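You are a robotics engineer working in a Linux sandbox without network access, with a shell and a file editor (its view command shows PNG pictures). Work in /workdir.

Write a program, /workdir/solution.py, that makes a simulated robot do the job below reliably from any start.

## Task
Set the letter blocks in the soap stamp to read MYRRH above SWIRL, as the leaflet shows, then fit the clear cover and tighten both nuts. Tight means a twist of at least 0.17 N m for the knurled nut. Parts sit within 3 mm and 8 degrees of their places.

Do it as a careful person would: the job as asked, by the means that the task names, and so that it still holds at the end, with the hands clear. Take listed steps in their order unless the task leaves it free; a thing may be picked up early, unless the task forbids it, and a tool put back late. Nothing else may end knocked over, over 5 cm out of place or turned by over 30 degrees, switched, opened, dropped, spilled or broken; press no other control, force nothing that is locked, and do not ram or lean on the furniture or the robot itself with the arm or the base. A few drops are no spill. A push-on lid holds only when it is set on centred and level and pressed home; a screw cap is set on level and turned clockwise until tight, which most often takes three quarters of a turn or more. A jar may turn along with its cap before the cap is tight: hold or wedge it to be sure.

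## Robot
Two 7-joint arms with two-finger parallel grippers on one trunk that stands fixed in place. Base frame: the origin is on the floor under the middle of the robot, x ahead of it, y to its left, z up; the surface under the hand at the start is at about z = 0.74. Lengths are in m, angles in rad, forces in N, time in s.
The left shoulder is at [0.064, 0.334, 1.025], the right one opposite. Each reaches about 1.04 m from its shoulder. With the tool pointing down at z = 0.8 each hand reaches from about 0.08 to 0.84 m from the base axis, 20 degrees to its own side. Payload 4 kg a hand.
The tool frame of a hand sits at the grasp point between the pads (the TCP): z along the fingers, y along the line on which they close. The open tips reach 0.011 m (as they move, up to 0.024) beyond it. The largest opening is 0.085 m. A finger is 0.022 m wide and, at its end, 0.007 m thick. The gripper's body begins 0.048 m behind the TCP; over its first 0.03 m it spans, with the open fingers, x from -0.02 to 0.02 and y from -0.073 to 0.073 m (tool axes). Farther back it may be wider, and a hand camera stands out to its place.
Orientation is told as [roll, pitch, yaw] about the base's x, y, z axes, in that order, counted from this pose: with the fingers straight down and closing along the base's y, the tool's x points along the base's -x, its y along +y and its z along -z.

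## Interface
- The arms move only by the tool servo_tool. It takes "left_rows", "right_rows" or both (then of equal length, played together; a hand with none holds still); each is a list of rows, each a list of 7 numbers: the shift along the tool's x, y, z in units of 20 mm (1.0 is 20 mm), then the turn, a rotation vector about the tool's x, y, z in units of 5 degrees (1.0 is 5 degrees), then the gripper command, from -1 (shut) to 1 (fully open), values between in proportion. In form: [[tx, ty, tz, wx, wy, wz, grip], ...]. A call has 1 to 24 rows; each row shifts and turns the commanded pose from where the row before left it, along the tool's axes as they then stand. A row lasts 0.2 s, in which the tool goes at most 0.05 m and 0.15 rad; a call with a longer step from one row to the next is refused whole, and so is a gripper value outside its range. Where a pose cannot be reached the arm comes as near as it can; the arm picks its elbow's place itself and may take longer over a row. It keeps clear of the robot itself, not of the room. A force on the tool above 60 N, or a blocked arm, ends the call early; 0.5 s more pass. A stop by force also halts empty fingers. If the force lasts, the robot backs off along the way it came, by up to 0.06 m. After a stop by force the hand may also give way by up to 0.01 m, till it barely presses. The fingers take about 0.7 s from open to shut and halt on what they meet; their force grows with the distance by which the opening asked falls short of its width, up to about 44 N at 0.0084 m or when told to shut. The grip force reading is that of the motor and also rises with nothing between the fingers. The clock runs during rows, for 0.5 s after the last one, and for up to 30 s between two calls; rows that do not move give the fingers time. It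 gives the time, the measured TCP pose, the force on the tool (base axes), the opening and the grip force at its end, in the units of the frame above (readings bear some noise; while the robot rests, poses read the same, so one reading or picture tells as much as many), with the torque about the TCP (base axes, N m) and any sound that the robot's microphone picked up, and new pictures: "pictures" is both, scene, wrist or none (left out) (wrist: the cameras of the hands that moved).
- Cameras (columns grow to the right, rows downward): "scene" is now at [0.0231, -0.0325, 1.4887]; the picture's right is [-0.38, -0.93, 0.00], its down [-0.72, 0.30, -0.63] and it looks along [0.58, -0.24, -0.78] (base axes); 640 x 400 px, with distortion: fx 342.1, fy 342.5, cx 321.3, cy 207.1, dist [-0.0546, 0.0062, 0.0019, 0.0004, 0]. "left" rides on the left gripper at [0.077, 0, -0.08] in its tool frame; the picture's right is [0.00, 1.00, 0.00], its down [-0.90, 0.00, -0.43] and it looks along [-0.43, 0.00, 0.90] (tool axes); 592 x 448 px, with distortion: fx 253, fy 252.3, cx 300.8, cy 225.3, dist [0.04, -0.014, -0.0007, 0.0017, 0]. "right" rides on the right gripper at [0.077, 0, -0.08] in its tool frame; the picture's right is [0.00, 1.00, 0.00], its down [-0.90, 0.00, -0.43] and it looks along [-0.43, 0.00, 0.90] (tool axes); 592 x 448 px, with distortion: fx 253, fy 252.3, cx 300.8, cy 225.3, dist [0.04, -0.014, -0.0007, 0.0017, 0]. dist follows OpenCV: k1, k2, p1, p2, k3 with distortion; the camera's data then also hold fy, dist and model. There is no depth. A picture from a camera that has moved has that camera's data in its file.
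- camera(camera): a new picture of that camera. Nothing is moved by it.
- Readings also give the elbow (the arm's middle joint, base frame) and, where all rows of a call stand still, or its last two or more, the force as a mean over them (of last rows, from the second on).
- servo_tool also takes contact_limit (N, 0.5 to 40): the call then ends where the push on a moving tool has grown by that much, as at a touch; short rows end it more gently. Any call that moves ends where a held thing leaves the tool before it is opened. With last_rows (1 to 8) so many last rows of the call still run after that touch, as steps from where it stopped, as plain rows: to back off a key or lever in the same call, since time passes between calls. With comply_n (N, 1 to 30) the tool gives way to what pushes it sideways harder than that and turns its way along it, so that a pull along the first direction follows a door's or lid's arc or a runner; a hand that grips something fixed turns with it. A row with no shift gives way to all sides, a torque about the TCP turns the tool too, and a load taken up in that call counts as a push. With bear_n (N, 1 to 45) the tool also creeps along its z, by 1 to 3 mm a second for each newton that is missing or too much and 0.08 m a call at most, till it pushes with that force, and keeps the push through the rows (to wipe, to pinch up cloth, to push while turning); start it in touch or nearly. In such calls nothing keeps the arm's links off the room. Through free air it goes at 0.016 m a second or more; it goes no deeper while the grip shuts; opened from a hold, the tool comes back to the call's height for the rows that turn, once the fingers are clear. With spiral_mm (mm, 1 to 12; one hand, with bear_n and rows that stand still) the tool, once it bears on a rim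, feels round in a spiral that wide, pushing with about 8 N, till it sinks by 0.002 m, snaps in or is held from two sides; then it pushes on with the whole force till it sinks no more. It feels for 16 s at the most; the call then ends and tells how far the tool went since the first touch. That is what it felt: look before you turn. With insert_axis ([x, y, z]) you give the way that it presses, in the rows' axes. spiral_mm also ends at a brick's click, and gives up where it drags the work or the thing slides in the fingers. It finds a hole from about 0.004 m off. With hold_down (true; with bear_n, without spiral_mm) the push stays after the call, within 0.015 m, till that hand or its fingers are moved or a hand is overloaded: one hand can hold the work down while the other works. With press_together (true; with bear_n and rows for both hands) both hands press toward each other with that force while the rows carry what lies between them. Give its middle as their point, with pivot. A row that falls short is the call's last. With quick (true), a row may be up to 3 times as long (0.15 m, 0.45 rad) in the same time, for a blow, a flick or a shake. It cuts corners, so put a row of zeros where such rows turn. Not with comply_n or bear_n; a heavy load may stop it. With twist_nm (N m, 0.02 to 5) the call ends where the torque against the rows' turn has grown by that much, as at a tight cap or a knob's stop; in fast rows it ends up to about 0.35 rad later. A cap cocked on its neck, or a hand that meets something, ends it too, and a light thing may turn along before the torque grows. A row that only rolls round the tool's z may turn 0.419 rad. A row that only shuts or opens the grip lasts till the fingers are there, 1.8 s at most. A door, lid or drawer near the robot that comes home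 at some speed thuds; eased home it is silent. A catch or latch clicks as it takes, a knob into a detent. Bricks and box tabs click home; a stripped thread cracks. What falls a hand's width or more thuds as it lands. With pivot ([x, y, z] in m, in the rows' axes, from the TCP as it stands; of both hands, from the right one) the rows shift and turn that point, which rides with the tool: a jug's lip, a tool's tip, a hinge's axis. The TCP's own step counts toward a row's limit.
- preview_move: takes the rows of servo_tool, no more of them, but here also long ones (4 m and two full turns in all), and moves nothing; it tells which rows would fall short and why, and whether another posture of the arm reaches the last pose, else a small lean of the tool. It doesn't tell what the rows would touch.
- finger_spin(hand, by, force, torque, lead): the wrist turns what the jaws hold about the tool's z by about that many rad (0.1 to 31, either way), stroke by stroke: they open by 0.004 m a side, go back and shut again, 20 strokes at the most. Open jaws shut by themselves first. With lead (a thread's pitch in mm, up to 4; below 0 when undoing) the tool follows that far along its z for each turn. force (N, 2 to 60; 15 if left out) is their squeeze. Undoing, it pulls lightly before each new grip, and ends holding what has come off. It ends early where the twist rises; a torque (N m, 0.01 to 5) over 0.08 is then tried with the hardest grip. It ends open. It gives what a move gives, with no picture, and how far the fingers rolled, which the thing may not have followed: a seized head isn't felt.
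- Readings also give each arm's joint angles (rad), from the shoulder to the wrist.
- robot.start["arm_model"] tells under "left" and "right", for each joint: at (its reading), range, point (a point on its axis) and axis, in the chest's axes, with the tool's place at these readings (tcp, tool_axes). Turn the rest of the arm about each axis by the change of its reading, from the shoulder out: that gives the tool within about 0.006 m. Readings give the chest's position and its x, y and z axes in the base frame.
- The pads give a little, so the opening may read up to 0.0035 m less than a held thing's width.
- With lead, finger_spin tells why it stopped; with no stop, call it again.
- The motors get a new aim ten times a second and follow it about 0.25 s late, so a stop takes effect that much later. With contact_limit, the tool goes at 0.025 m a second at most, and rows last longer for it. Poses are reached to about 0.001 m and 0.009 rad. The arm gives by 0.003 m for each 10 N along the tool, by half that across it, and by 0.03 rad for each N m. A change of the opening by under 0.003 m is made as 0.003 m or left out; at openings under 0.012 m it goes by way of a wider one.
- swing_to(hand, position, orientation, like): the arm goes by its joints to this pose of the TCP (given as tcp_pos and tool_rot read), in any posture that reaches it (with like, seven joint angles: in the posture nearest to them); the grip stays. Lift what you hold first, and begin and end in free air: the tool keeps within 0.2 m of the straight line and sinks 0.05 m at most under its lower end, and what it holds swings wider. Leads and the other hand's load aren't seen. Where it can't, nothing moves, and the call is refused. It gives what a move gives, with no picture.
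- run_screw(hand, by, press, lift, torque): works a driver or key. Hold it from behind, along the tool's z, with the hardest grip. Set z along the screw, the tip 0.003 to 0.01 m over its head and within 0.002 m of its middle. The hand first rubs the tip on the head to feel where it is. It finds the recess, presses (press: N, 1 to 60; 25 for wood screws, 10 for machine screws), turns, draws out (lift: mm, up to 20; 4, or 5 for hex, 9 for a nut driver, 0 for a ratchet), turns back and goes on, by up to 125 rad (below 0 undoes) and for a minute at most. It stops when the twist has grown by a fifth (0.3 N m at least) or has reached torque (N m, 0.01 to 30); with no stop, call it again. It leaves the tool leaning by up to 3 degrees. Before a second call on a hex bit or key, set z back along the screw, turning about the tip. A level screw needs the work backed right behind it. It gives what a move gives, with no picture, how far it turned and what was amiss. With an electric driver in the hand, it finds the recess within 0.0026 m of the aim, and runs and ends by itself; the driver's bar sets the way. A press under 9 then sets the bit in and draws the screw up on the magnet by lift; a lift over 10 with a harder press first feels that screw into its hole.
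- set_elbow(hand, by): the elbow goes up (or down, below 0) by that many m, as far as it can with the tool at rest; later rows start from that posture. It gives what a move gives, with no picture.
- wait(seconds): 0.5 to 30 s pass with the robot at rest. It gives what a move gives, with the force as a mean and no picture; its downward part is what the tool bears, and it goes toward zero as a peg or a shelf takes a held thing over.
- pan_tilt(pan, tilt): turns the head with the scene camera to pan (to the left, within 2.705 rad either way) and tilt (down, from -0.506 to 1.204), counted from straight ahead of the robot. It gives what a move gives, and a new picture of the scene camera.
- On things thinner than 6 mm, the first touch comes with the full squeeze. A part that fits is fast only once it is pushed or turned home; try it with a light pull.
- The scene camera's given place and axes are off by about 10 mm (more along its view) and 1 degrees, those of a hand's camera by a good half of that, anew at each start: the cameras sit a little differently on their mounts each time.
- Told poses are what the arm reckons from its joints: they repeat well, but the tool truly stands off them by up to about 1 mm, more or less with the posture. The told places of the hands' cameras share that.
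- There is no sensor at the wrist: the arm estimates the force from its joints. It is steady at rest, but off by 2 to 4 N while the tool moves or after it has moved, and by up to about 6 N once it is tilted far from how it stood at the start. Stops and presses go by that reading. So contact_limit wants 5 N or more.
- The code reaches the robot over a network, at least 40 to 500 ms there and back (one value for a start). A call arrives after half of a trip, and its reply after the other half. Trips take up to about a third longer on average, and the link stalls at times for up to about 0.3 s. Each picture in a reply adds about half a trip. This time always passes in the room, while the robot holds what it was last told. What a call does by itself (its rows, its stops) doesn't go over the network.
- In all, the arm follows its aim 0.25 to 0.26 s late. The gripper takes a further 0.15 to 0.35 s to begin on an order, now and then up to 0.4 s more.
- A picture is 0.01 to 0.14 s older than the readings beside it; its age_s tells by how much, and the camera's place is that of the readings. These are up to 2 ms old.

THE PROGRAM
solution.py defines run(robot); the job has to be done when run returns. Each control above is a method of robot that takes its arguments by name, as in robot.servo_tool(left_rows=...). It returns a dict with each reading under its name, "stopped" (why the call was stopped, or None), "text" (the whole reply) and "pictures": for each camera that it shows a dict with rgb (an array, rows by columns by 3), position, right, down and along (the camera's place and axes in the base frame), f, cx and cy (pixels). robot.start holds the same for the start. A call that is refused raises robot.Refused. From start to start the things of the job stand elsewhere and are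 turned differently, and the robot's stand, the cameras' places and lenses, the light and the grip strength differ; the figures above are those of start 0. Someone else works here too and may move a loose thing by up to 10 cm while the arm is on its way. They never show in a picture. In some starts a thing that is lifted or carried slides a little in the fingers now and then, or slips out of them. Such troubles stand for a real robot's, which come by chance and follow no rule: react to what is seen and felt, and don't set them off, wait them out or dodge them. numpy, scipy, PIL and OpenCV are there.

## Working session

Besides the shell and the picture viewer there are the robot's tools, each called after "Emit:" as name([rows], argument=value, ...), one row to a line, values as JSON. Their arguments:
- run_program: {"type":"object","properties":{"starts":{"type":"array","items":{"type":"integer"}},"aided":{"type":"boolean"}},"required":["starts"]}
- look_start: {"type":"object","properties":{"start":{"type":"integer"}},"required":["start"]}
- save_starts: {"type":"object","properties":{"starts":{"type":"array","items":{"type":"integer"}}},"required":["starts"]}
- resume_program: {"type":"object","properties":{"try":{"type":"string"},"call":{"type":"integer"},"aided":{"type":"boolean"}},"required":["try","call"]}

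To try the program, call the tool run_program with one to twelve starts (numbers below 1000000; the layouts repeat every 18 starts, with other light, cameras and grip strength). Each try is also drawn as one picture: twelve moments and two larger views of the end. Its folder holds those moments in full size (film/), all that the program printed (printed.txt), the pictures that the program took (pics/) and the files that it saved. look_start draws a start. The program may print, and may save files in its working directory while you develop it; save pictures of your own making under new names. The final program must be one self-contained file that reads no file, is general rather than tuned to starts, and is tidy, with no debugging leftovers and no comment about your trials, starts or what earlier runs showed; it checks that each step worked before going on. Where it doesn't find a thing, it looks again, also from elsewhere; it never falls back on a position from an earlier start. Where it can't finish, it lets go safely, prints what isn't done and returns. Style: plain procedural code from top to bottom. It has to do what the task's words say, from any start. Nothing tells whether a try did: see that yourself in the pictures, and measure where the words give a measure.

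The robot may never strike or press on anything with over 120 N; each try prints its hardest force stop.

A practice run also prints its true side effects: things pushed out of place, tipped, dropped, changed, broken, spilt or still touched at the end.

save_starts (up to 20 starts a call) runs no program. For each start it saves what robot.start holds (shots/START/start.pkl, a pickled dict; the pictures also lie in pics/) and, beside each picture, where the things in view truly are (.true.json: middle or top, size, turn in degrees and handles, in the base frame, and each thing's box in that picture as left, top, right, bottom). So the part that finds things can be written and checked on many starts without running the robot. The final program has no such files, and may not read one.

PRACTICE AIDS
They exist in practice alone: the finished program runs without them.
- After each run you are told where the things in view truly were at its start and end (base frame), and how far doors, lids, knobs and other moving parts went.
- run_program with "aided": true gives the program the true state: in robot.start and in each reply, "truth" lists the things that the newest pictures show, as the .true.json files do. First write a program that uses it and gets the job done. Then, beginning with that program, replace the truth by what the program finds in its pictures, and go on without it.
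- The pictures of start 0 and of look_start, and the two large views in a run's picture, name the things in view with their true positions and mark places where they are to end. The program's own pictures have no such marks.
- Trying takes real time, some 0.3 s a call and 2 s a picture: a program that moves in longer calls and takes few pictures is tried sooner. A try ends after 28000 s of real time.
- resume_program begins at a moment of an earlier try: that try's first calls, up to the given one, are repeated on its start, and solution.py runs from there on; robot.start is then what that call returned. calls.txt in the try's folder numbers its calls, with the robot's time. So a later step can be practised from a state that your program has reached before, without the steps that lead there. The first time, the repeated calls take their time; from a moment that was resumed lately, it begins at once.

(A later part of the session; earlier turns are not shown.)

```bash
cd /workdir; cat src/p6.py
```

```text
# ---------------------------------------------------------------- moving about

def hand_solids(width):
    """Boxes, in the tool frame, that enclose the gripper and its camera."""
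    tip, inner = tip_reach(width), width / 2
    pad = box((-0.011, 0.011), (inner, inner + 0.008), (tip - 0.038, tip))
    return [pad, pad * [1, -1, 1],
            box((-0.016, 0.016), (-inner - 0.028, inner + 0.028), (-0.05, tip - 0.034)),
            box((-0.022, 0.022), (-0.075, 0.075), (-0.085, -0.04)),
            box((-0.056, 0.1), (-0.046, 0.046), (-0.12, -0.083))]


def box_distance(points, corners):
    outside = np.maximum(corners.min(0) - points, points - corners.max(0)).clip(0)
    return np.linalg.norm(outside, axis=1).min(initial=1.0)


def hand_clearance(place, width, points):
    """How far the gripper at this place stays from these points and from the leaflets."""
    solids, local = hand_solids(width), to_local(place, points)
    return min([box_distance(local, solid) for solid in solids]
               + [leaflet_clearance(to_base(place, np.vstack(solids))).min()])


def moving_solids(hand):
    """The gripper and its load, in the tool frame."""
    return hand_solids(opening(hand)) + (state.load.solids if state.load and hand == "right" else [])


def outline(place, hand="right"):
    return to_base(place, np.vstack(moving_solids(hand)))


def hovering(place, hand="right"):
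    """The place above this one at which the hand and its load are over all that stands on the table."""
    return raised(place, max(0.0, SAFE_HEIGHT - outline(place, hand)[:, 2].min()))


def rise(hand="right"):
    if hovering(state.aim[hand], hand)[0][2] > state.aim[hand][0][2] + 2 * MM:
        glide(hovering(state.aim[hand], hand), hand=hand)


def path_is_clear(hand, first, last):
    for angles in np.linspace(first, last, 14)[1:-1]:
        corners = outline(forward_kinematics(hand, angles)[0], hand)
        if corners[:, 2].min() < SAFE_HEIGHT - 4 * MM or leaflet_clearance(corners).min() < 0.012:
            return False
    return True


def travel(place, hand="right", then=()):
    """Takes the tool over the table to a place, in a posture that also suits the places that follow."""
    angles = find_posture(hand, [place, *then])
    if angles is None or leaflet_clearance(outline(place, hand)).min() < 5 * MM:
        return False
    rise(hand)
    if not path_is_clear(hand, joints(hand), angles):
        detour = find_posture(hand, [(np.array([0.5, shoulder(hand)[1], 0.96]), tool_frame(math.pi))])
        detour[6] = (joints(hand)[6] + angles[6]) / 2
        swing(hand, forward_kinematics(hand, detour)[0], detour)
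    return swing(hand, place, angles)


def park(hand):
    travel((np.array([0.38, 0.3 if hand == "left" else -0.42, 1.03]), tool_frame(math.pi)), hand)


# ---------------------------------------------------------------- carrying

def cheapest_way(costs, start, goal):
    """The cells, as row and column, from start to goal along which the costs add up to the least."""
    diagonal = np.array([[0.4, 0, 0.4], [0, 0, 0], [0.4, 0, 0.4]])
    to_go = np.full(costs.shape, np.inf)
    to_go[goal] = 0
    for _ in range(sum(costs.shape)):
        to_go = np.minimum(to_go, grey_erosion(to_go, structure=-diagonal, mode="nearest") + costs)
    to_go, way = np.pad(to_go, 1, constant_values=np.inf), [start]
    while way[-1] != goal:
        row, column = way[-1]
        down, across = divmod((to_go[row:row + 3, column:column + 3] + diagonal).argmin(), 3)
        way.append((row + down - 1, column + across - 1))
    return way


def way_over_table(heights, start, goal):
    """Points from start to goal that keep, where they can, to bare table within easy reach."""
    spots = MAP[::4, ::4]
    radius = round(np.abs(corners_of(state.load.thing)[:, 1]).max() / MAP_CELL) + 4
    beneath = cv2.dilate(heights, cv2.getStructuringElement(cv2.MORPH_ELLIPSE, (2 * radius + 1,) * 2))[::4, ::4]
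    x, y = spots[..., 0], spots[..., 1]
    outlying = (x > 0.66) | (y > -0.02) | (np.linalg.norm((spots - shoulder("right"))[..., :2], axis=2) > 0.62)
    costs = (1 + 3 * outlying + 9 * ((x < 0.34) | (y < -0.72))
             + 3 * (beneath > 0) + 4 * (beneath > TABLE + BLOCK_HEIGHT + 2 * MM))
    first, last = (tuple(np.clip(map_cells(point)[::-1] // 4, 0, np.array(costs.shape) - 1)) for point in (start, goal))
    way = [spots[cell][:2] for cell in cheapest_way(costs, first, last)]
    return np.vstack([start[:2], gaussian_filter1d(way, 1.5, axis=0, mode="nearest")[2:-2], goal[:2]])


def least_height(tool, heights):
    """The height at which the tool, otherwise placed so, has the hand and its load just on these heights."""
    lifts = []
    for solid in moving_solids("right"):
        corners, footprint = to_base(tool, solid), np.zeros(heights.shape, np.uint8)
        cv2.fillConvexPoly(footprint, cv2.convexHull(map_cells(corners)), 1)
        lifts.append(heights[footprint > 0].max(initial=TABLE) - corners[:, 2].min())
    return tool[0][2] + max(lifts)


def low_way(goal, angles):
    """Tool places that take the load to just over its goal, no higher than they must be, ending in this posture."""
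    start, offset = state.aim["right"], state.load.hold[0]
    heights = height_map(state.load.thing, SPARE_TOP)
    way = way_over_table(heights, to_base(start, offset), to_base(goal, offset))

    # The tool turns the way round that its joints allow, on the part of the way that is far from the leaflets.
    between = [forward_kinematics("right", q)[0][1] for q in np.linspace(joints("right"), angles, 12)]
    bearings = np.unwrap([yaw_and_lean(rotation) for rotation in (start[1], *between, goal[1])], axis=0)
    shares = np.r_[0, np.cumsum((np.maximum(way[1:, 0], way[:-1, 0]) < 0.65) + 1e-3)]
    stages = np.c_[way, bearings[0] + np.outer(shares / shares[-1], bearings[-1] - bearings[0])]
    along = np.r_[0, np.cumsum(np.linalg.norm(np.diff(stages, axis=0) * [1, 1, 0.12, 0.12], axis=1) + 1e-9)]
    even = np.linspace(0, along[-1], math.ceil(along[-1] / 0.014) + 1)
    tools = []
    for x, y, yaw, lean in zip(*(np.interp(even, along, column) for column in stages.T)):
        tools.append((np.array([x, y, TABLE]) - tool_frame(yaw, lean) @ offset, tool_frame(yaw, lean)))

    # Low things may have been overlooked while blocks are still about, and to the left of the work area.
    bare = np.where((MAP[..., 1] > -0.02) | (state.load.thing.kind == "block"), TABLE + 0.021, TABLE + 0.007)
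    heights = np.maximum(cv2.dilate(heights, np.ones((7, 7), np.uint8)) + 0.012, bare)
    needed = np.array([least_height(tool, heights) for tool in tools])
    needed[-1] = max(needed[-1], goal[0][2] + 5 * MM)
    ramps = needed - 1.5 * (np.abs(even[:, None] - even) - 0.014).clip(0)
    return [(np.r_[tool[0][:2], z], tool[1]) for tool, z in zip(tools, ramps.max(1))]


def carry(goal):
    """Takes the load to just over this place of the tool, low down so that it cannot fall far. True if it got there."""
    angles = find_posture("right", [raised(goal, 0.065), goal])
    if angles is None:
        return False
    way = low_way(goal, angles)
    if (all(leaflet_clearance(outline(place)).min() > 3 * MM and wrist_stays_bent(place) for place in way)
            and all(find_posture("right", way[i:i + 4:3]) is not None for i in range(0, len(way), 3))):
        glide(*way, way[-1], way[-1], step=0.026)
        distance, angle = apart(tool_place(), way[-1])
        log("carried", len(way), ((tool_place()[0] - way[-1][0]) / MM).round(1), round(angle, 3), "z", round(max(p[0][2] for p in way), 3), way[-1][0][2].round(3), (joints("right") - angles).round(1))
        if distance < 2 * MM and angle < 0.03:
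            return True
    log("high carry")
    return travel(hovering(goal), then=[goal])


# ---------------------------------------------------------------- taking things and putting them down

def grip_spot(thing, turn):
    """Where a thing is pinched, in axes turned so; its width there; and the level that the tips stay over."""
    if thing.rest != "upright":
        corners = corners_of(thing, about_z(-turn))
        low, high = corners.min(0), corners.max(0)
        return (low + high) / 2 * [1, 1, 0], high[1] - low[1], low[2]
    height, length, width, floor = {"block": (-5.5 * MM, HEAD_LENGTH, HEAD_WIDTH, -BLOCK_HEIGHT),
                                    "nut": (-5.5 * MM, 2 * NUT_RADIUS, 2 * NUT_RADIUS, -NUT_HEIGHT),
                                    "cover": (11.5 * MM, HANDLE_LENGTH, HANDLE_WIDTH, 0.0),
                                    "body": (-4 * MM, BODY_LENGTH, BODY_WIDTH, -BODY_HEIGHT)}[thing.kind]
    return height * UP, width if abs(math.sin(turn)) < 0.5 else length, floor


def make_grasp(thing, turn, lean, shift=0.0):
    """The grasp with the tool turned so against the thing, and shifted in the direction of that turn."""
    spot, width, floor = grip_spot(thing, turn)
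    rotation = tool_frame(turn, lean)
    tip = about_z(turn) @ (spot + [shift, 0, 0]) + 5.5 * MM * rotation[:, 2]
    tip[2] = max(tip[2], floor + 2.5 * MM + 11 * MM * abs(math.sin(lean)))
    tool = within(thing.place, drawn_back((tip, rotation), tip_reach(width)))
    return SimpleNamespace(tool=tool, width=width, lean=lean, turn=turn, shift=shift,
                           opening=min(FULL_OPENING, width + (15 if width > 0.05 else 11) * MM))


def upright_grasps(thing):
    """The grasps with which a thing can be fitted. A block is taken off its middle, away from its neighbour."""
    shifts = {"block": [4 * MM], "body": [0.0, 0.012, -0.012, 0.024, -0.024]}.get(thing.kind, [0.0])
    return [make_grasp(thing, turn, 0.0, shift * math.cos(turn))
            for shift in shifts for turn in turns_round(12 if thing.kind == "nut" else 2)]


def watch_place(grasp):
    """The tool drawn back along the fingers, from where the camera has the thing in sight."""
    lowest = to_base(grasp.tool, np.vstack(hand_solids(grasp.opening)))[:, 2].min()
    return drawn_back(grasp.tool, max(0.06, (SAFE_HEIGHT - lowest) / math.cos(grasp.lean)))


def best_grasp(thing, grasps, least_room=0.0):
    """Of the grasps that have room and are in reach, the one with the most room and the least turning.

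    When several tries in a row have missed, the next best ones get their turn.
    """
    points = obstacles(thing.place[0], thing)
    for grasp in grasps:
        grasp.room = hand_clearance(grasp.tool, grasp.opening, points)
    ranked = sorted(grasps, key=lambda grasp: (-round(min(grasp.room, 8 * MM), 3), abs(grasp.shift),
                                               apart(grasp.tool, tool_place())[1]))
    usable = (grasp for grasp in ranked if grasp.room > least_room + 0.5 * MM
              and find_posture("right", [watch_place(grasp), grasp.tool, raised(grasp.tool, 0.07)]) is not None)
    choices = list(itertools.islice(usable, state.misses // 2 + 1))
    return choices[state.misses // 2 % len(choices)] if choices else None


def any_grasp(thing):
    """A grasp with which a thing can be brought to a better spot, or None: the plainest one that has room."""
    counts = {"block": [4], "nut": [2, 12] if thing.rest in ("cone", "rim") else [12]}.get(thing.kind, [2])
    for least_room, count, lean in itertools.product((3 * MM, 0.0), counts, (0.0, 0.2, 0.35, 0.5, 0.65, 0.8)):
        grasps = [make_grasp(thing, turn, lean, shift) for turn in turns_round(count) for shift in (0, 5 * MM, -5 * MM)]
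        grasp = best_grasp(thing, grasps, least_room)
        if grasp:
            return grasp
    return None


def seen_again(thing, view):
    """The thing as this view shows it, turned like before if it has like sides; None if it is not there."""
    if thing.kind == "body":
        return stamp() if refit_body(view) else None
    forget(thing)
    for other in note(view):
        alike = (other.kind, other.letter, other.rest) == (thing.kind, thing.letter, thing.rest)
        if alike and flat_distance(other.place[0], thing.place[0]) < 0.02:
            if thing.kind == "cover" and other.place[1][:, 0] @ thing.place[1][:, 0] < 0:
                other.place = other.place[0], about_z(math.pi) @ other.place[1]
            return other
    state.lost_at = thing.place[0]
    return None


def take(thing, grasp):
    """Grips a thing, an upright one after a look from close by. False if it was not as expected."""
    state.misses += 1
    rise()
    set_opening(grasp.opening)
    if not travel(watch_place(grasp), then=[grasp.tool, raised(grasp.tool, 0.07)]):
        raise Mishap("the hand did not get to the part")
    if thing.rest == "upright":
        planned, thing = grasp, seen_again(thing, look())
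        if thing is None:
            return False
        grasp = make_grasp(thing, planned.turn, planned.lean, planned.shift)
        distance, angle = apart(grasp.tool, planned.tool)
        if distance > 0.012 or angle > 0.2:
            return False
    glide(drawn_back(grasp.tool, 0.025))
    state.lost_at = thing.place[0]
    forget(thing)
    if not glide(grasp.tool, step=0.005, contact_limit=8):
        blocked = apart(tool_place(), grasp.tool)[0] > 5 * MM
        glide(drawn_back(state.aim["right"], 1.5 * MM))
        if blocked and thing.kind != "body" and shift_blindly(thing.kind):
            return False
        if blocked:
            raise Mishap("the fingers met something on their way down")
    at_grip = tool_place()
    set_opening(0.0)
    if abs(opening() - grasp.width) > 3.5 * MM:
        raise Mishap("the fingers did not close on the part as they should")
    hold = within(inverse(grasp.tool), thing.place)
    hold[0][[0, 2]] = to_local(at_grip, thing.place[0])[[0, 2]]
    pick_up(thing, hold)
    return True


def pick_up(thing, hold):
    """Notes that the fingers hold this thing, at this place of the tool frame."""
    state.load = SimpleNamespace(thing=thing, hold=hold, width=opening(), solids=solids_of(moved(thing, hold)))
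    state.lost_at, state.misses = None, 0


def tool_for(place):
    """The tool's place that brings the load to this place."""
    return within(place, inverse(state.load.hold))


def release():
    width, state.load = state.load.width, None
    set_opening(width + 8 * MM)
    rise()


def free_places(wanted, tipping):
    """Level places for the load, tipped so, that have room all round; those near the wanted spot first."""
    corners = corners_of(state.load.thing, tipping)
    spots = np.array(list(itertools.product(np.arange(0.385, 0.59, 0.02), np.arange(-0.56, -0.09, 0.02))))
    for spot in sorted(spots, key=lambda spot: flat_distance(spot, wanted)):
        points = obstacles(spot, state.load.thing)
        places = [level_place(*spot, TABLE - corners[:, 2].min(), yaw) for yaw in turns_round(12)]
        tools = [tool_for((place[0], place[1] @ tipping)) for place in places]
        for place, tool in sorted(zip(places, tools), key=lambda pair: apart(pair[1], tool_place())[1]):
            if (box_distance(to_local(place, points)[:, :2], corners[:, :2]) > 0.03
                    and hand_clearance(tool, state.load.width + 8 * MM, points) > 8 * MM and wrist_stays_bent(tool)):
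                yield place, tool


def put_down(suits=lambda place: True, tipping=np.eye(3), wanted=None):
    """Sets the load, tipped so, on a free spot that suits, near the wanted one or else near by. Then looks at it."""
    thing = state.load.thing
    for place, tool in free_places(wanted or tool_place()[0], tipping):
        if suits(place) and carry(tool):
            lowest = to_base(tool, np.vstack(hand_solids(opening())))[:, 2].min()
            glide(raised(tool, TABLE + MM - lowest), step=0.002, contact_limit=6)
            release()
            state.body = place if thing.kind == "body" else state.body
            state.lost_at = place[0]
            note(look_at(moved(thing, place)))
            return
    raise Mishap("there is no room to put the part down")


def bring_nearer(thing, suits):
    """Carries a thing, in whatever grasp reaches it, to a free spot that suits."""
    grasp = any_grasp(thing)
    if grasp is None:
        forget(thing)
        state.lost_at = thing.place[0]
        if not pinch(thing.kind, thing.place[0], heading(thing.place[1][:, 0])):
            raise Mishap("a part cannot be reached")
    elif take(thing, grasp):
        put_down(lambda place: suits(moved(thing, place)))


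def shift_blindly(kind):
    """Closes the fingers on a part that lies in an unknown way, and sets it down on a free spot. True if it did."""
    width = opening()
    set_opening(0.0)
    log("pinched", tool_place()[0].round(4), opening())
    if opening() < 8 * MM:
        set_opening(width)
        return False
    tips = to_base(tool_place(), tip_reach(opening()) * UP)
    place = tips + (0 if kind == "cover" else 0.012) * UP, about_z(yaw_and_lean(tool_place()[1])[0])
    pick_up(make_thing(kind, None), within(inverse(tool_place()), place))
    glide(raised(state.aim["right"], 0.035), step=0.005)
    put_down()
    return True


def pinch(kind, point, yaw):
    """Feels for a part at this point, as low down as the known things round it allow. True if it was set aside."""
    state.misses += 1
    points, choices = obstacles(point, None), []
    turns = np.radians([0, 180] if kind == "cover" else [0, 180, 90, 270, 45, 135, 225, 315])
    shifts = np.array([0, 3, -3, 6, -6, 9, -9]) * MM
    for width, turn, shift in itertools.product([0.04, 0.03] if kind == "block" else [0.04], turns, shifts):
        spot = within(level_place(*point[:2], 0, yaw + turn), level_place(shift, 0, 0, 0))
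        gaps = (np.abs(to_local(spot, points)[:, :2]) - [0.011, width / 2 + 0.008]).max(1)
        floors = [points[gaps < margin * MM, 2].max(initial=TABLE) for margin in (0.5, 2, 4)]
        tool = spot[0] + (floors[0] + 2.5 * MM + tip_reach(0.0)) * UP, tool_frame(yaw + turn)
        choices.append((floors, width, tool))
    for _, width, tool in sorted(choices, key=lambda choice: choice[0]):
        if travel(raised(tool, 0.08), then=[tool]):
            set_opening(width)
            log("pinch", tool[0].round(4), np.degrees(yaw_and_lean(tool[1])[0]).round(), width)
            if not glide(tool, step=0.005, contact_limit=6):
                glide(raised(state.aim["right"], 3 * MM))
            return shift_blindly(kind)
    return False


# ---------------------------------------------------------------- getting hold of parts, fallen ones too

def tipping_grasp(thing, least_room):
    """A steeply leaning grasp of a fallen part, whose closing line it can be tipped about; or None."""
    shift = 7 * MM if thing.rest not in ("top", "cone") else 9 * MM if thing.kind == "block" else 0.0
    turns = turns_round(1 if thing.rest != "top" else 4 if thing.kind == "block" else 12)
    return best_grasp(thing, [make_grasp(thing, turn, math.radians(50), shift) for turn in turns], least_room)


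def raise_up(thing):
    """One step toward standing a fallen part up: tips it over, or lays it where there is room for that."""
    forget(thing)
    for seen in note(look_at(thing)):
        if seen.kind == thing.kind and seen.rest != "upright" and flat_distance(seen.place[0], thing.place[0]) < 0.025:
            grasp = tipping_grasp(seen, 3 * MM) if state.misses < 2 else None
            if grasp is None:
                bring_nearer(seen, lambda laid: tipping_grasp(laid, 10 * MM))
            elif take(seen, grasp):
                angle = math.radians(min(90, RESTS[seen.kind][seen.rest][0]))
                put_down(tipping=about_y(-angle) @ about_z(-grasp.turn))
            return


def look_alikes(view, kind):
    """The solids of the known things that are of much the same colour as parts of this kind."""
    solids = [solid for thing in state.things if MATERIAL[thing.kind] == MATERIAL[kind] for solid in solids_of(thing)]
    if kind == "block":
        solids += stud_solids(state.body)
        solids += [block_solids(seat_place(state.body, slot))[0] for slot in state.filled if block_is_set(view, slot)]
    return solids + [solid for end in state.nutted for solid in nut_solids(nut_place(state.body, end))]


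def find_stray(view, kind, near):
    """The middle and the heading of the densest patch near by that looks like such a part, however it lies; or None."""
    grid = plane_grid(0.09, 0.09, MM) + [*near[:2], SPARE_TOP]
    image = rectify(view, materials(view)[MATERIAL[kind]] * (1 - hidden_mask(view, look_alikes(view, kind))), grid)
    if kind == "block":
        image = cv2.morphologyEx(image, cv2.MORPH_CLOSE, np.ones((11, 11), np.uint8))
    density = smooth(image * (1 - (kind == "cover") * remap(state.racks, map_cells(grid))), 7)
    peak = grid.reshape(-1, 3)[density.argmax()]
    log("stray", peak.round(3), density.max().round(2))
    if density.max() < (0.3 if kind == "block" else 0.42):
        return None
    _, labels = cv2.connectedComponents((smooth(image, 1.5) > 0.4).astype(np.uint8))
    distances = np.linalg.norm(grid - peak, axis=2)
    points = grid[(labels == np.bincount(labels[(labels > 0) & (distances < 0.012)]).argmax()) & (distances < 0.02)]
    return peak, min(np.radians(range(0, 180, 5)), key=lambda yaw: np.ptp(points @ about_z(yaw)[:, 1]))


def rescue(kind, have_it):
    """Looks where a part was lost, and sets it aside if it lies on or against something. True if that helped."""
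    for _ in range(2):
        view = look_over(state.lost_at)
        note(view)
        stray = None if have_it() else find_stray(view, kind, state.lost_at)
        if stray is None:
            return have_it()
        state.lost_at = stray[0]
    return pinch(kind, stray[0], stray[1] + state.misses // 2 * math.pi / 4 * (kind != "cover"))


def gather(kind):
    """Sees to it that all parts of a kind that are still to be fitted are known, and stand upright on the table."""
    def fallen():
        return [thing for thing in state.things if thing.kind == kind and thing.rest != "upright"]

    def have_it():
        return bool(fallen()) or not parts_missing(kind)

    for _ in range(15):
        if not parts_missing(kind):
            return
        hint = state.body[0] if state.lost_at is None else state.lost_at
        if fallen():
            raise_up(best_of(fallen()))
        elif state.lost_at is None or not any(rescue(kind, have_it) for _ in range(3)):
            search(have_it, hint)
            state.lost_at = hint
    raise GiveUp(f"a {kind} was not found")


def fitting_grasp(thing, goals):
    """A grasp with which the thing can be brought straight to one of the goals, or None."""
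    def leads_to(grasp, goal):
        tool = within(goal, within(inverse(thing.place), grasp.tool))
        return find_posture("right", [raised(tool, 0.065), tool]) is not None

    return best_grasp(thing, [grasp for grasp in upright_grasps(thing) if any(leads_to(grasp, goal) for goal in goals)])


def fetch(kind, letter, goals):
    """Gets such a part into the fingers, held so that it can go to one of the goals."""
    for _ in range(8):
        gather(kind)
        parts = [thing for thing in state.things if (thing.kind, thing.letter, thing.rest) == (kind, letter, "upright")]
        thing = min(parts, key=lambda thing: flat_distance(thing.place[0], state.body[0]))
        grasp = fitting_grasp(thing, goals)
        if grasp is None:
            bring_nearer(thing, lambda laid: fitting_grasp(laid, goals))
        elif take(thing, grasp):
            return
    raise Mishap("the part could not be taken")
```

```bash
cd /workdir; cat src/p7.py; cat dev/t37.py
```

```text
# ---------------------------------------------------------------- the blocks and the cover

def bring_over(goals_on):
    """Brings the load over one of its goals on the stamp. Gives the tool's place for the load to be home."""
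    for _ in range(4):
        tools = [tool_for(goal) for goal in goals_on(state.body)]
        order = sorted(range(len(tools)), key=lambda index: apart(tools[index], tool_place())[1])
        index = next((index for index in order if carry(tools[index])), None)
        if index is None:
            raise Mishap("the stamp is out of reach")
        if refit_body(look()):
            return tool_for(goals_on(state.body)[index])
    raise Mishap("the stamp does not keep its place")


def lower_home(tool, entry):
    """Lowers the load by touch, and feels round if it lands on the rim at that height. True if it is home.

    A load that has slid down in the fingers is home a few millimetres early.
    """
    def height():
        return tool_place()[0][2] - tool[0][2]

    early = min(entry - 1.5 * MM, 9 * MM)
    if glide(raised(tool, entry + 8 * MM), step=0.006, contact_limit=8):
        log("above", ((tool_place()[0] - state.aim["right"][0]) / MM).round(1))
        glide(raised(tool, -4 * MM), step=0.002, contact_limit=6)
    log("down", ((tool_place()[0] - tool[0]) / MM).round(1), state.reading["right_wrist_force"])
    if early < height() < entry + 8 * MM:
        servo("right", [still_row("right")] * 4, bear_n=8, spiral_mm=3)
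        state.aim["right"] = tool_place()
        log("spiral", ((tool_place()[0] - tool[0]) / MM).round(1))
    return height() < early


def block_is_set(view, slot):
    seat = seat_place(state.body, slot)
    block = read_block(view, seat)
    log("check", slot, block and (block.letter, round(block.score, 2), (to_local(seat, block.place[0]) / MM).round(1)))
    return block and block.letter == TEXT[slot] and np.all(np.array(apart(block.place, seat)) < [1.7 * MM, 0.12])


def check_socket(slot, aslant):
    """Takes a new look at a socket, from above or from that far off. True if its block sits in it."""
    view = look_over(seat_place(state.body, slot)[0], aslant)
    refit_body(view)
    return block_is_set(view, slot)


def proofread(view, slots):
    """Strikes off a slot whose block shows neither in this view nor in one from straight above."""
    for slot in [slot for slot in slots if not block_is_set(view, slot)]:
        if not check_socket(slot, 0.0):
            state.filled.remove(slot)
            state.lost_at = seat_place(state.body, slot)[0]
            raise Mishap(f"the block {TEXT[slot]} does not sit in its socket")


def set_block(slot):
    def goals_on(body):
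        return [seat_place(body, slot)]

    # A block that was lost over its socket may have dropped right into it.
    if state.lost_at is not None and check_socket(slot, 0.05) and check_socket(slot, -0.05):
        state.filled.append(slot)
        return
    fetch("block", TEXT[slot], goals_on(state.body))
    if not lower_home(bring_over(goals_on), BLOCK_HEIGHT - HEAD_HEIGHT):
        raise Mishap("the block did not go into its socket")
    release()
    state.filled.append(slot)
    glide(raised(state.aim["right"], 0.016))
    view = look()
    refit_body(view)
    proofread(view, [slot])


def fit_cover():
    def goals_on(body):
        return [cover_place(body), cover_place((body[0], about_z(math.pi) @ body[1]))]

    gather("cover")
    view = look_over(state.body[0])
    refit_body(view)
    proofread(view, range(len(TEXT)))
    fetch("cover", "", goals_on(state.body))
    if not lower_home(bring_over(goals_on), STUD_HEIGHT - COLLAR_HEIGHT):
        raise Mishap("the cover did not go over the studs")
    release()
    state.covered = True
    glide(raised(state.aim["right"], 0.05))
    if not cover_is_on(look()) and not cover_is_on(look_over(state.body[0])):
        state.covered, state.lost_at = False, state.body[0]
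        raise Mishap("the cover does not sit on the stamp")


def cover_is_on(view):
    refit_body(view)
    score, place = match_handle(view, cover_place(state.body), 6 * MM, [0])
    log("cover", round(score, 2), (to_local(cover_place(state.body), place[0]) / MM).round(1), apart(place, cover_place(state.body))[1].round(2))
    return score > 0.7 and apart(place, cover_place(state.body))[0] < 3.5 * MM


# ---------------------------------------------------------------- the nuts

def two_hand_plan(body, end):
    """The left tool's place at the other end and the right tool's yaw for the nut of this end, or None.

    The hands have room for each other if the stamp lies across the table with this end to the right.
    """
    near, far = nut_place(body, end)[0], nut_place(body, 1 - end)[0]
    if abs(heading(far - near) - math.pi / 2) > 0.4 or far[0] > 0.53 or far[1] < -0.3:
        return None
    left = raised(make_grasp(moved(stamp(), body), math.pi * (1 - end), -0.6, STUDS[0, 0]).tool, 2 * MM)
    if (hand_clearance(left, FULL_OPENING, obstacles(far, stamp())) < 5 * MM
            or find_posture("left", [drawn_back(left, 0.1), left]) is None):
        return None
    yaw = heading(far - near) - 0.6
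    angles = find_posture("right", [(near + height * UP, tool_frame(yaw)) for height in (0.08, 0.015)])
    return (left, yaw) if angles is not None and -2.5 < angles[6] < 2.8 - SPIN_SWEEP else None


def move_stamp(end):
    """Lifts the stamp by its sides and lays it where both hands can work at this end."""
    for _ in range(4):
        if two_hand_plan(state.body, end):
            return
        grasp = best_grasp(stamp(), upright_grasps(stamp())) or any_grasp(stamp())
        if grasp is None:
            raise GiveUp("there is no room to take hold of the stamp")
        if take(stamp(), grasp):
            put_down(lambda place: two_hand_plan(place, end), wanted=(0.385, -0.22))
    raise Mishap("the stamp did not get to where both hands can work at it")


def steady_stamp(left):
    """The left hand takes hold of the stamp's sides at this place of its tool."""
    if not (travel(drawn_back(left, 0.1), "left", then=[left]) and glide(drawn_back(left, 0.03), hand="left")
            and glide(left, hand="left", step=0.005, contact_limit=8)):
        raise Mishap("the left hand did not get to the stamp")
    set_opening(0.0, "left")
    log("left", opening("left"), state.reading["left_wrist_force"], state.reading["left_grasp_force"])
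    if abs(opening("left") - BODY_WIDTH) > 3.5 * MM:
        raise Mishap("the left hand did not close on the stamp as it should")


def free_stamp():
    if state.aim["left"][0][2] < 0.95:
        set_opening(FULL_OPENING, "left")
        glide(drawn_back(state.aim["left"], 0.1), hand="left")
        park("left")


def spin(angle, torque):
    """Turns the nut with the fingers, clockwise if the angle is above 0. True if it ended at this torque."""
    reply = take_reading(state.robot.finger_spin(hand="right", by=angle, force=15, torque=torque,
                                                 lead=math.copysign(NUT_PITCH / MM, angle)))
    state.aim["right"], state.grip["right"] = tool_place(), 2 * opening() / FULL_OPENING - 1
    log("spin", reply.get("fingers rolled"), reply["stopped"], tool_place()[0], joints("right")[6], opening())
    return "torque" in (reply["stopped"] or "")


def run_down(tool):
    """Spins the nut down, two turns at a time, from this place of the tool. True if it comes tight on the cover.

    A nut that is tight gets a harder twist on top, as far as the fingers' grip allows, and is then tried again.
    One that is tight after a few turns has jammed on the thread.
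    """
    for turns in range(2, 14, 2):
        if spin(4 * math.pi, 1.1 * NUT_TORQUE):
            spin(0.5, 1.6 * NUT_TORQUE)
            if spin(0.5, 1.1 * NUT_TORQUE):
                return turns > 4
        if opening() < 2 * NUT_RADIUS:
            break
        glide(raised(tool, -min(turns * NUT_PITCH, NUT_START - NUT_SEAT)))
    return False


def unscrew():
    """Takes a nut that has not gone on well off its stud again, unless it has fallen off by itself."""
    for _ in range(8):
        if opening() < 2 * NUT_RADIUS - 3.5 * MM:
            return
        if opening() < 2 * NUT_RADIUS + 3.5 * MM:
            state.grip["right"], nut = -1.0, make_thing("nut", (np.zeros(3), np.eye(3)))
            pick_up(nut, inverse(make_grasp(nut, 0.0, 0.0).tool))
            return
        spin(-4 * math.pi, 4 * NUT_TORQUE)
    raise GiveUp("a nut is stuck on its stud")


def tighten_nut():
    end = max((end for end in (0, 1) if end not in state.nutted), key=lambda end: -nut_place(state.body, end)[0][1])
    gather("nut")
    move_stamp(end)
    yaw = two_hand_plan(state.body, end)[1]

    def goals_on(body):
        return [(nut_place(body, end, NUT_START)[0], tool_frame(yaw) @ state.load.hold[1])]

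    fetch("nut", "", [within(nut_place(state.body, end), level_place(0, 0, 0, turn)) for turn in range(6)])
    bring_over(goals_on)
    plan = two_hand_plan(state.body, end)
    if plan is None:
        raise Mishap("the stamp has been moved")
    steady_stamp(plan[0])
    if not refit_body(look()):
        raise Mishap("the stamp has moved")
    tool = tool_for(goals_on(state.body)[0])
    if not lower_home(tool, STUD_HEIGHT + NUT_HEIGHT - NUT_START):
        raise Mishap("the nut did not go onto the stud")
    state.load, state.lost_at = None, tool[0]
    if not run_down(tool):
        unscrew()
        raise Mishap("the nut did not come tight on the cover")
    state.nutted.append(end)
    rise()
    free_stamp()


# ---------------------------------------------------------------- the job

def let_go():
    """Leaves both hands empty and raised."""
    free_stamp()
    if state.load:
        put_down()
    else:
        set_opening(max(opening() + 8 * MM, 0.03))
        rise()


def next_step():
    """The first thing that is still to do, and the function that does it; None if the job is done."""
    for slot, letter in enumerate(TEXT):
        if slot not in state.filled:
            return f"set {letter} in socket {slot + 1}", functools.partial(set_block, slot)
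    if not state.covered:
        return "fit the cover", fit_cover
    if len(state.nutted) < len(STUDS):
        return f"tighten nut {len(state.nutted) + 1}", tighten_nut
    return None


def do_the_job():
    """Takes the steps in their order. After a mishap it clears up, looks again and goes on from what it sees."""
    tries, shaken = Counter(), False
    while next_step():
        name, step = next_step()
        tries[name] += 1
        if tries[name] > 8:
            raise GiveUp(f"it could not {name}")
        try:
            if shaken:
                let_go()
                if state.lost_at is not None:
                    note(look_over(state.lost_at))
                find_stamp()
            shaken = False
            step()
        except (Mishap, state.robot.Refused) as mishap:
            print(f"Trying again to {name}: {mishap}.")
            shaken = True


def run(robot):
    begin(robot)
    try:
        park("left")
        get_to_know_the_table()
        do_the_job()
        print("Done: the stamp reads MYRRH above SWIRL, the cover is on and both nuts are tight.")
    except GiveUp as reason:
        print(f"Not done, as {reason}. Still to do: {next_step()[0]}, and the steps after it.")
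        try:
            let_go()
        except Mishap as mishap:
            print(f"While letting go: {mishap}.")
    park("right")
from data import *
init(0)
D=[]
for d in sorted(glob.glob('/workdir/runs/037*')):
    k=int(d.split('start')[1])
    for w in pickle.load(open(d+'/ways.pkl','rb')):
        if w[4]: D.append((k,)+w)
print(len(D))
def follow(q, way, W, gain=0, q0=None):
    el=[]
    for place in way[1:]:
        for _ in range(2):
            reached,points,axes=S.forward_kinematics('right',q)
            err=np.r_[place[0]-reached[0],S.turn_between(reached[1],place[1])]
            J=np.vstack([np.cross(axes,reached[0]-points).T,axes.T])
            Jw=J*W
            q=q+W*np.linalg.lstsq(Jw,err,rcond=None)[0]
        el.append(S.forward_kinematics('right',q)[1][3])
    return q,np.array(el)
cur=None; E=[]
for k,q,way,q1,el,ok in D:
    if k!=cur: init(k); cur=k
    p,e=follow(q,way,np.ones(7)); E.append((e[-1][1],el[1],S.forward_kinematics('right',q)[1][3][1],np.abs(p-q1).max(),e[:,1].min(),abs(S.yaw_and_lean(way[0][1])[1]-S.yaw_and_lean(way[-1][1])[1])))
E=np.array(E); err=E[:,0]-E[:,1]
print('elbow y err pct',np.percentile(np.abs(err),[50,90,99,100]).round(3),'joint err',np.percentile(E[:,3],[50,90,100]).round(2))
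print(E[np.argsort(E[:,1])[:12]].round(3))
```

```bash
cd /workdir; cat dev/trace.py; cat dev/drop.py; cat /tmp/cfg.py; grep -h -B1 -A1 "blocked" runs/037*/trace.txt | cut -c1-260 | head -90
```

```text
# ---- development aids (not part of the final program)
import pickle as _pickle, zlib as _zlib, sys as _sys, time as _time
_trace = open("trace.txt", "w")
_print = print


def log(*a):
    _print("%7.1f" % state.reading["clock"], *a, file=_trace, flush=True)


def print(*a, **k):
    log(*a)
    _print("%.0f" % state.reading["clock"], *a, **k)


def _wrap(name, fmt):
    fn = globals()[name]

    def inner(*a, **k):
        try:
            log(">" + name, fmt(*a, **k))
        except Exception as e:
            log(">" + name, "?", e)
        return fn(*a, **k)
    globals()[name] = inner


def _th(t):
    return "%s %s %s %s %d s%.2f" % (t.kind, t.letter, t.rest, t.place[0].round(4), np.degrees(heading(t.place[1][:, 0])), t.score)


def _dump():
    d = {k: v for k, v in vars(state).items() if k != "robot"}
    d["reading"] = {k: v for k, v in d["reading"].items() if k not in ("pictures", "truth")}
    open("state_%06.1f.pkl" % state.reading["clock"], "wb").write(_zlib.compress(_pickle.dumps(d)))
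    return ""


_wrap("take", lambda t, g: _th(t) + " turn %.2f lean %.2f room %.3f" % (g.turn, g.lean, g.room))
_wrap("put_down", lambda *a, **k: state.load.thing.kind)
_wrap("search", lambda f, h: (_sys._getframe(2).f_code.co_name, h.round(3)))
_wrap("raise_up", _th)
_wrap("rescue", lambda k, t: (k, state.lost_at.round(3)))
_wrap("unscrew", lambda: "")
_wrap("move_stamp", lambda e: (e, _th(stamp())))
_wrap("set_block", lambda s: TEXT[s] + _dump())
_wrap("fit_cover", _dump)
_wrap("tighten_nut", _dump)
_take_reading = take_reading


def take_reading(reply):
    s = reply.get("stopped")
    if s and not any(w in s for w in ("as at a touch", "grew by", "changed by as much", "twist at the wrist rose", "it sank and bears")):
        log("STOPPED", s[:200], reply.get("right_tcp_pos"))
    e = reply.get("right_elbow")
    if e is not None and -e[1] > 0.52 + 1.5 * max(0, e[0] - 0.3):
        log("ELBOW", e, _sys._getframe(2).f_code.co_name, _sys._getframe(3).f_code.co_name, reply["right_tcp_pos"])
    if reply.get("sound"):
        log("SOUND", reply["sound"])
    return _take_reading(reply)


_know = get_to_know_the_table


def get_to_know_the_table():
    _know()
    log("errors", (state.errors * 1e3).round(1), _th(stamp()), [(f[0].round(3), round(h, 2)) for f, h in state.leaflets])
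    log("things", "".join(sorted(t.letter for t in state.things if t.kind == "block")), "".join(sorted(t.letter for t in state.things if t.kind == "spare")),
        [(t.kind, t.rest) for t in state.things if not t.letter])


_look = look
_looks = []


def look():
    view = _look()
    f = _sys._getframe(1)
    _looks.append(dict(who=f.f_code.co_name + "<" + f.f_back.f_code.co_name, clock=state.reading["clock"], tool=tool_place(), width=opening(), errors=state.errors,
                       told=view["told"], blinds=view["blinds"], things=list(state.things), leaflets=state.leaflets,
                       body=state.body, filled=list(state.filled), covered=state.covered, nutted=list(state.nutted), load=state.load))
    _pickle.dump(_looks, open("looks.pkl", "wb"))
    return view


_glide = glide
_ways = []


def glide(*places, hand="right", **k):
    before, start = joints(hand), state.aim[hand]
    ok = _glide(*places, hand=hand, **k)
    if len(places) > 2:
        _ways.append((before, [start, *places], joints(hand), state.reading["right_elbow"], ok))
        _pickle.dump(_ways, open("ways.pkl", "wb"))
    return ok


# ---- forced drops (development only)
_carry = carry
_drops = Counter()
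_rng = None


def carry(goal):
    global _rng
    if _rng is None:
        _rng = np.random.default_rng(SEED + int(abs(state.body[0][0]) * 1e5))
    kind = state.load.thing.kind
    key = (kind, next_step()[0])
    fitting = _sys._getframe(1).f_code.co_name == "<genexpr>" or kind == "body"
    if fitting and _drops[key] < DROPS.get(kind, (0,))[0] and _rng.random() < DROPS[kind][1]:
        angles = find_posture("right", [raised(goal, 0.065), goal])
        if angles is not None:
            _drops[key] += 1
            way = low_way(goal, angles)
            lo, hi = DROPS[kind][2]
            k = min(len(way) - 1, int(_rng.uniform(lo, hi) * len(way)))
            up = _rng.uniform(0, 0.012)
            way = [raised(p, up) for p in way]
            glide(*way[:k + 1], step=0.026)
            load, state.load = state.load, None
            log("FORCED DROP", kind, tool_place()[0].round(3), "rel", (to_local(state.body, to_base(tool_place(), load.hold[0])) / MM).round())
            state.grip["right"] = min(1.0, 2 * (load.width + 0.005) / FULL_OPENING - 1)
            rest = (way[k + 1:k + 4] + [way[min(k + 3, len(way) - 1)]] * 4)[:4]
            glide(*rest, step=0.026)
            glide(raised(state.aim["right"], 0.03))
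            state.load = load
            set_opening(0.0)
    return _carry(goal)


_run_down = run_down


def run_down(tool):
    if globals().get("JAM") and not _drops["jam"] and _rng.random() < JAM:
        _drops["jam"] += 1
        log("FORCED JAM")
        spin(4 * math.pi, 1.1 * NUT_TORQUE)
        return False
    return _run_down(tool)

SEED = 6
JAM = 0.0
DROPS = {"block": (1, 0.3, (0.2, 1.05)), "cover": (1, 0.5, (0.1, 0.9)), "nut": (1, 0.5, (0.1, 0.9)), "body": (1, 0.1, (0.2, 0.9))}
  231.8 >put_down block
  231.8 STOPPED stopped in row 14 (right hand): the arm was blocked (upper arm on something outside); the commanded pose is now the measured one [0.4851, -0.3752, 0.806]
  236.2 carried 15 [0.1 2.3 5.3] 0.281 z 0.804 0.799 [-0.3 -0.  -0.7  0.1  0.6 -0.5 -0.6]
--
  395.0 >put_down block
  395.0 STOPPED stopped in row 14 (right hand): the arm was blocked (upper arm on something outside); the commanded pose is now the measured one [0.4856, -0.3745, 0.805]
  399.4 carried 15 [0.6 3.2 4.9] 0.284 z 0.803 0.798 [-0.3 -0.  -0.7  0.1  0.6 -0.5 -0.6]
--
  708.9 >put_down block
  708.9 STOPPED stopped in row 15 (right hand): the arm was blocked; the commanded pose is now the measured one [0.4676, -0.3255, 0.8075]
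  713.9 carried 15 [ 2.6 13.2  9.4] 0.236 z 0.803 0.796 [-0.4  0.  -0.8  0.   0.6 -0.5 -0.6]
--
  749.4 >put_down block
  749.4 STOPPED stopped in row 15 (right hand): the arm was blocked (upper arm on something outside); the commanded pose is now the measured one [0.4655, -0.3151, 0.8038]
  753.9 carried 15 [0.5 2.1 3.9] 0.195 z 0.803 0.798 [-0.4  0.  -0.8  0.   0.6 -0.5 -0.6]
--
  943.0 >put_down block
  943.0 STOPPED stopped in row 17 (right hand): the arm was blocked (upper arm on something outside); the commanded pose is now the measured one [0.504, -0.2749, 0.8014]
  948.0 carried 16 [-1.   2.4  1.2] 0.086 z 0.803 0.798 [-0.5  0.1 -0.8 -0.   0.7 -0.4 -0.5]
--
  829.6 >put_down nut
  829.6 STOPPED stopped in row 14 (right hand): the arm was blocked (upper arm on something outside); the commanded pose is now the measured one [0.4611, -0.3485, 0.7798]
  833.1 carried 15 [2.8 3.1 2.1] 0.344 z 0.784 0.777 [-0.5  0.  -1.1 -0.1  1.1 -0.8 -1.3]
  833.1 high carry
  833.1 STOPPED stopped in row 2 (right hand): the arm was blocked (upper arm on something outside); the commanded pose is now the measured one [0.46, -0.3446, 0.785]
  861.5 nut [ 0.4656 -0.3402  0.756 ] upright 0 [1.08, 0.69, 0.65, 0.67]
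--
  482.1 >put_down block
  482.1 STOPPED stopped in row 11 (right hand): the arm was blocked (upper arm on something outside); the commanded pose is now the measured one [0.4771, -0.4668, 0.8049]
  485.8 carried 15 [12.1 11.8  5.3] 0.645 z 0.803 0.798 [-0.2 -0.2 -0.9  0.3  1.1 -0.8 -1.1]
--
  709.1 >put_down nut
  709.1 STOPPED stopped in row 16 (right hand): the arm was blocked (upper arm on something outside); the commanded pose is now the measured one [0.4378, -0.363, 0.7858]
  709.1 ELBOW [0.231, -0.5451, 1.3432] glide glide [0.4378, -0.363, 0.7858]
--
  712.8 high carry
  712.8 STOPPED stopped in row 2 (right hand): the arm was blocked (upper arm on something outside); the commanded pose is now the measured one [0.4355, -0.3651, 0.7856]
  712.8 ELBOW [0.2319, -0.5421, 1.3452] glide glide [0.4355, -0.3651, 0.7856]
--
  187.2 >put_down block
  187.2 STOPPED stopped in row 16 (right hand): the arm was blocked (upper arm on something outside); the commanded pose is now the measured one [0.4449, -0.4368, 0.8027]
  187.2 ELBOW [0.2439, -0.5869, 1.302] glide glide [0.4449, -0.4368, 0.8027]
--
  403.0 >put_down block
  403.0 STOPPED stopped in row 16 (right hand): the arm was blocked (upper arm on something outside); the commanded pose is now the measured one [0.4369, -0.3538, 0.8051]
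  403.0 ELBOW [0.2089, -0.57, 1.3368] glide glide [0.4369, -0.3538, 0.8051]
--
  541.0 >put_down block
  541.0 STOPPED stopped in row 15 (right hand): the arm was blocked; the commanded pose is now the measured one [0.4445, -0.4557, 0.8038]
  541.0 ELBOW [0.237, -0.5811, 1.312] glide glide [0.4445, -0.4557, 0.8038]
--
  321.4 >put_down block
  321.4 STOPPED stopped in row 15 (right hand): the arm was blocked (upper arm on something outside); the commanded pose is now the measured one [0.4867, -0.2551, 0.8032]
  325.1 carried 16 [1.7 2.9 3.7] 0.279 z 0.803 0.798 [-0.4  0.  -0.8 -0.   0.8 -0.5 -0.8]
  325.1 high carry
  325.1 STOPPED stopped in row 4 (right hand): the arm was blocked (upper arm on something outside); the commanded pose is now the measured one [0.4826, -0.2479, 0.8217]
  350.9 >take block R upright [ 0.4853 -0.2391  0.7685] -179 s0.95 turn 0.00 lean 0.00 room 0.049
--
  496.1 >put_down block
  496.1 STOPPED stopped in row 15 (right hand): the arm was blocked; the commanded pose is now the measured one [0.4842, -0.278, 0.8025]
  500.6 carried 15 [10.1 17.8  6.2] 0.201 z 0.802 0.795 [-0.4  0.  -0.9  0.1  0.7 -0.4 -0.7]
--
  609.0 >put_down block
  609.0 STOPPED stopped in row 16 (right hand): the arm was blocked (upper arm on something outside); the commanded pose is now the measured one [0.4819, -0.2636, 0.8047]
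  613.6 carried 15 [ 8.2 11.4  4.6] 0.141 z 0.803 0.799 [-0.5  0.1 -0.9  0.   0.7 -0.4 -0.6]
--
  681.0 >put_down block
  681.0 STOPPED stopped in row 15 (right hand): the arm was blocked (upper arm on something outside); the commanded pose is now the measured one [0.4449, -0.358, 0.8044]
  681.0 ELBOW [0.2612, -0.542, 1.328] glide glide [0.4449, -0.358, 0.8044]
```

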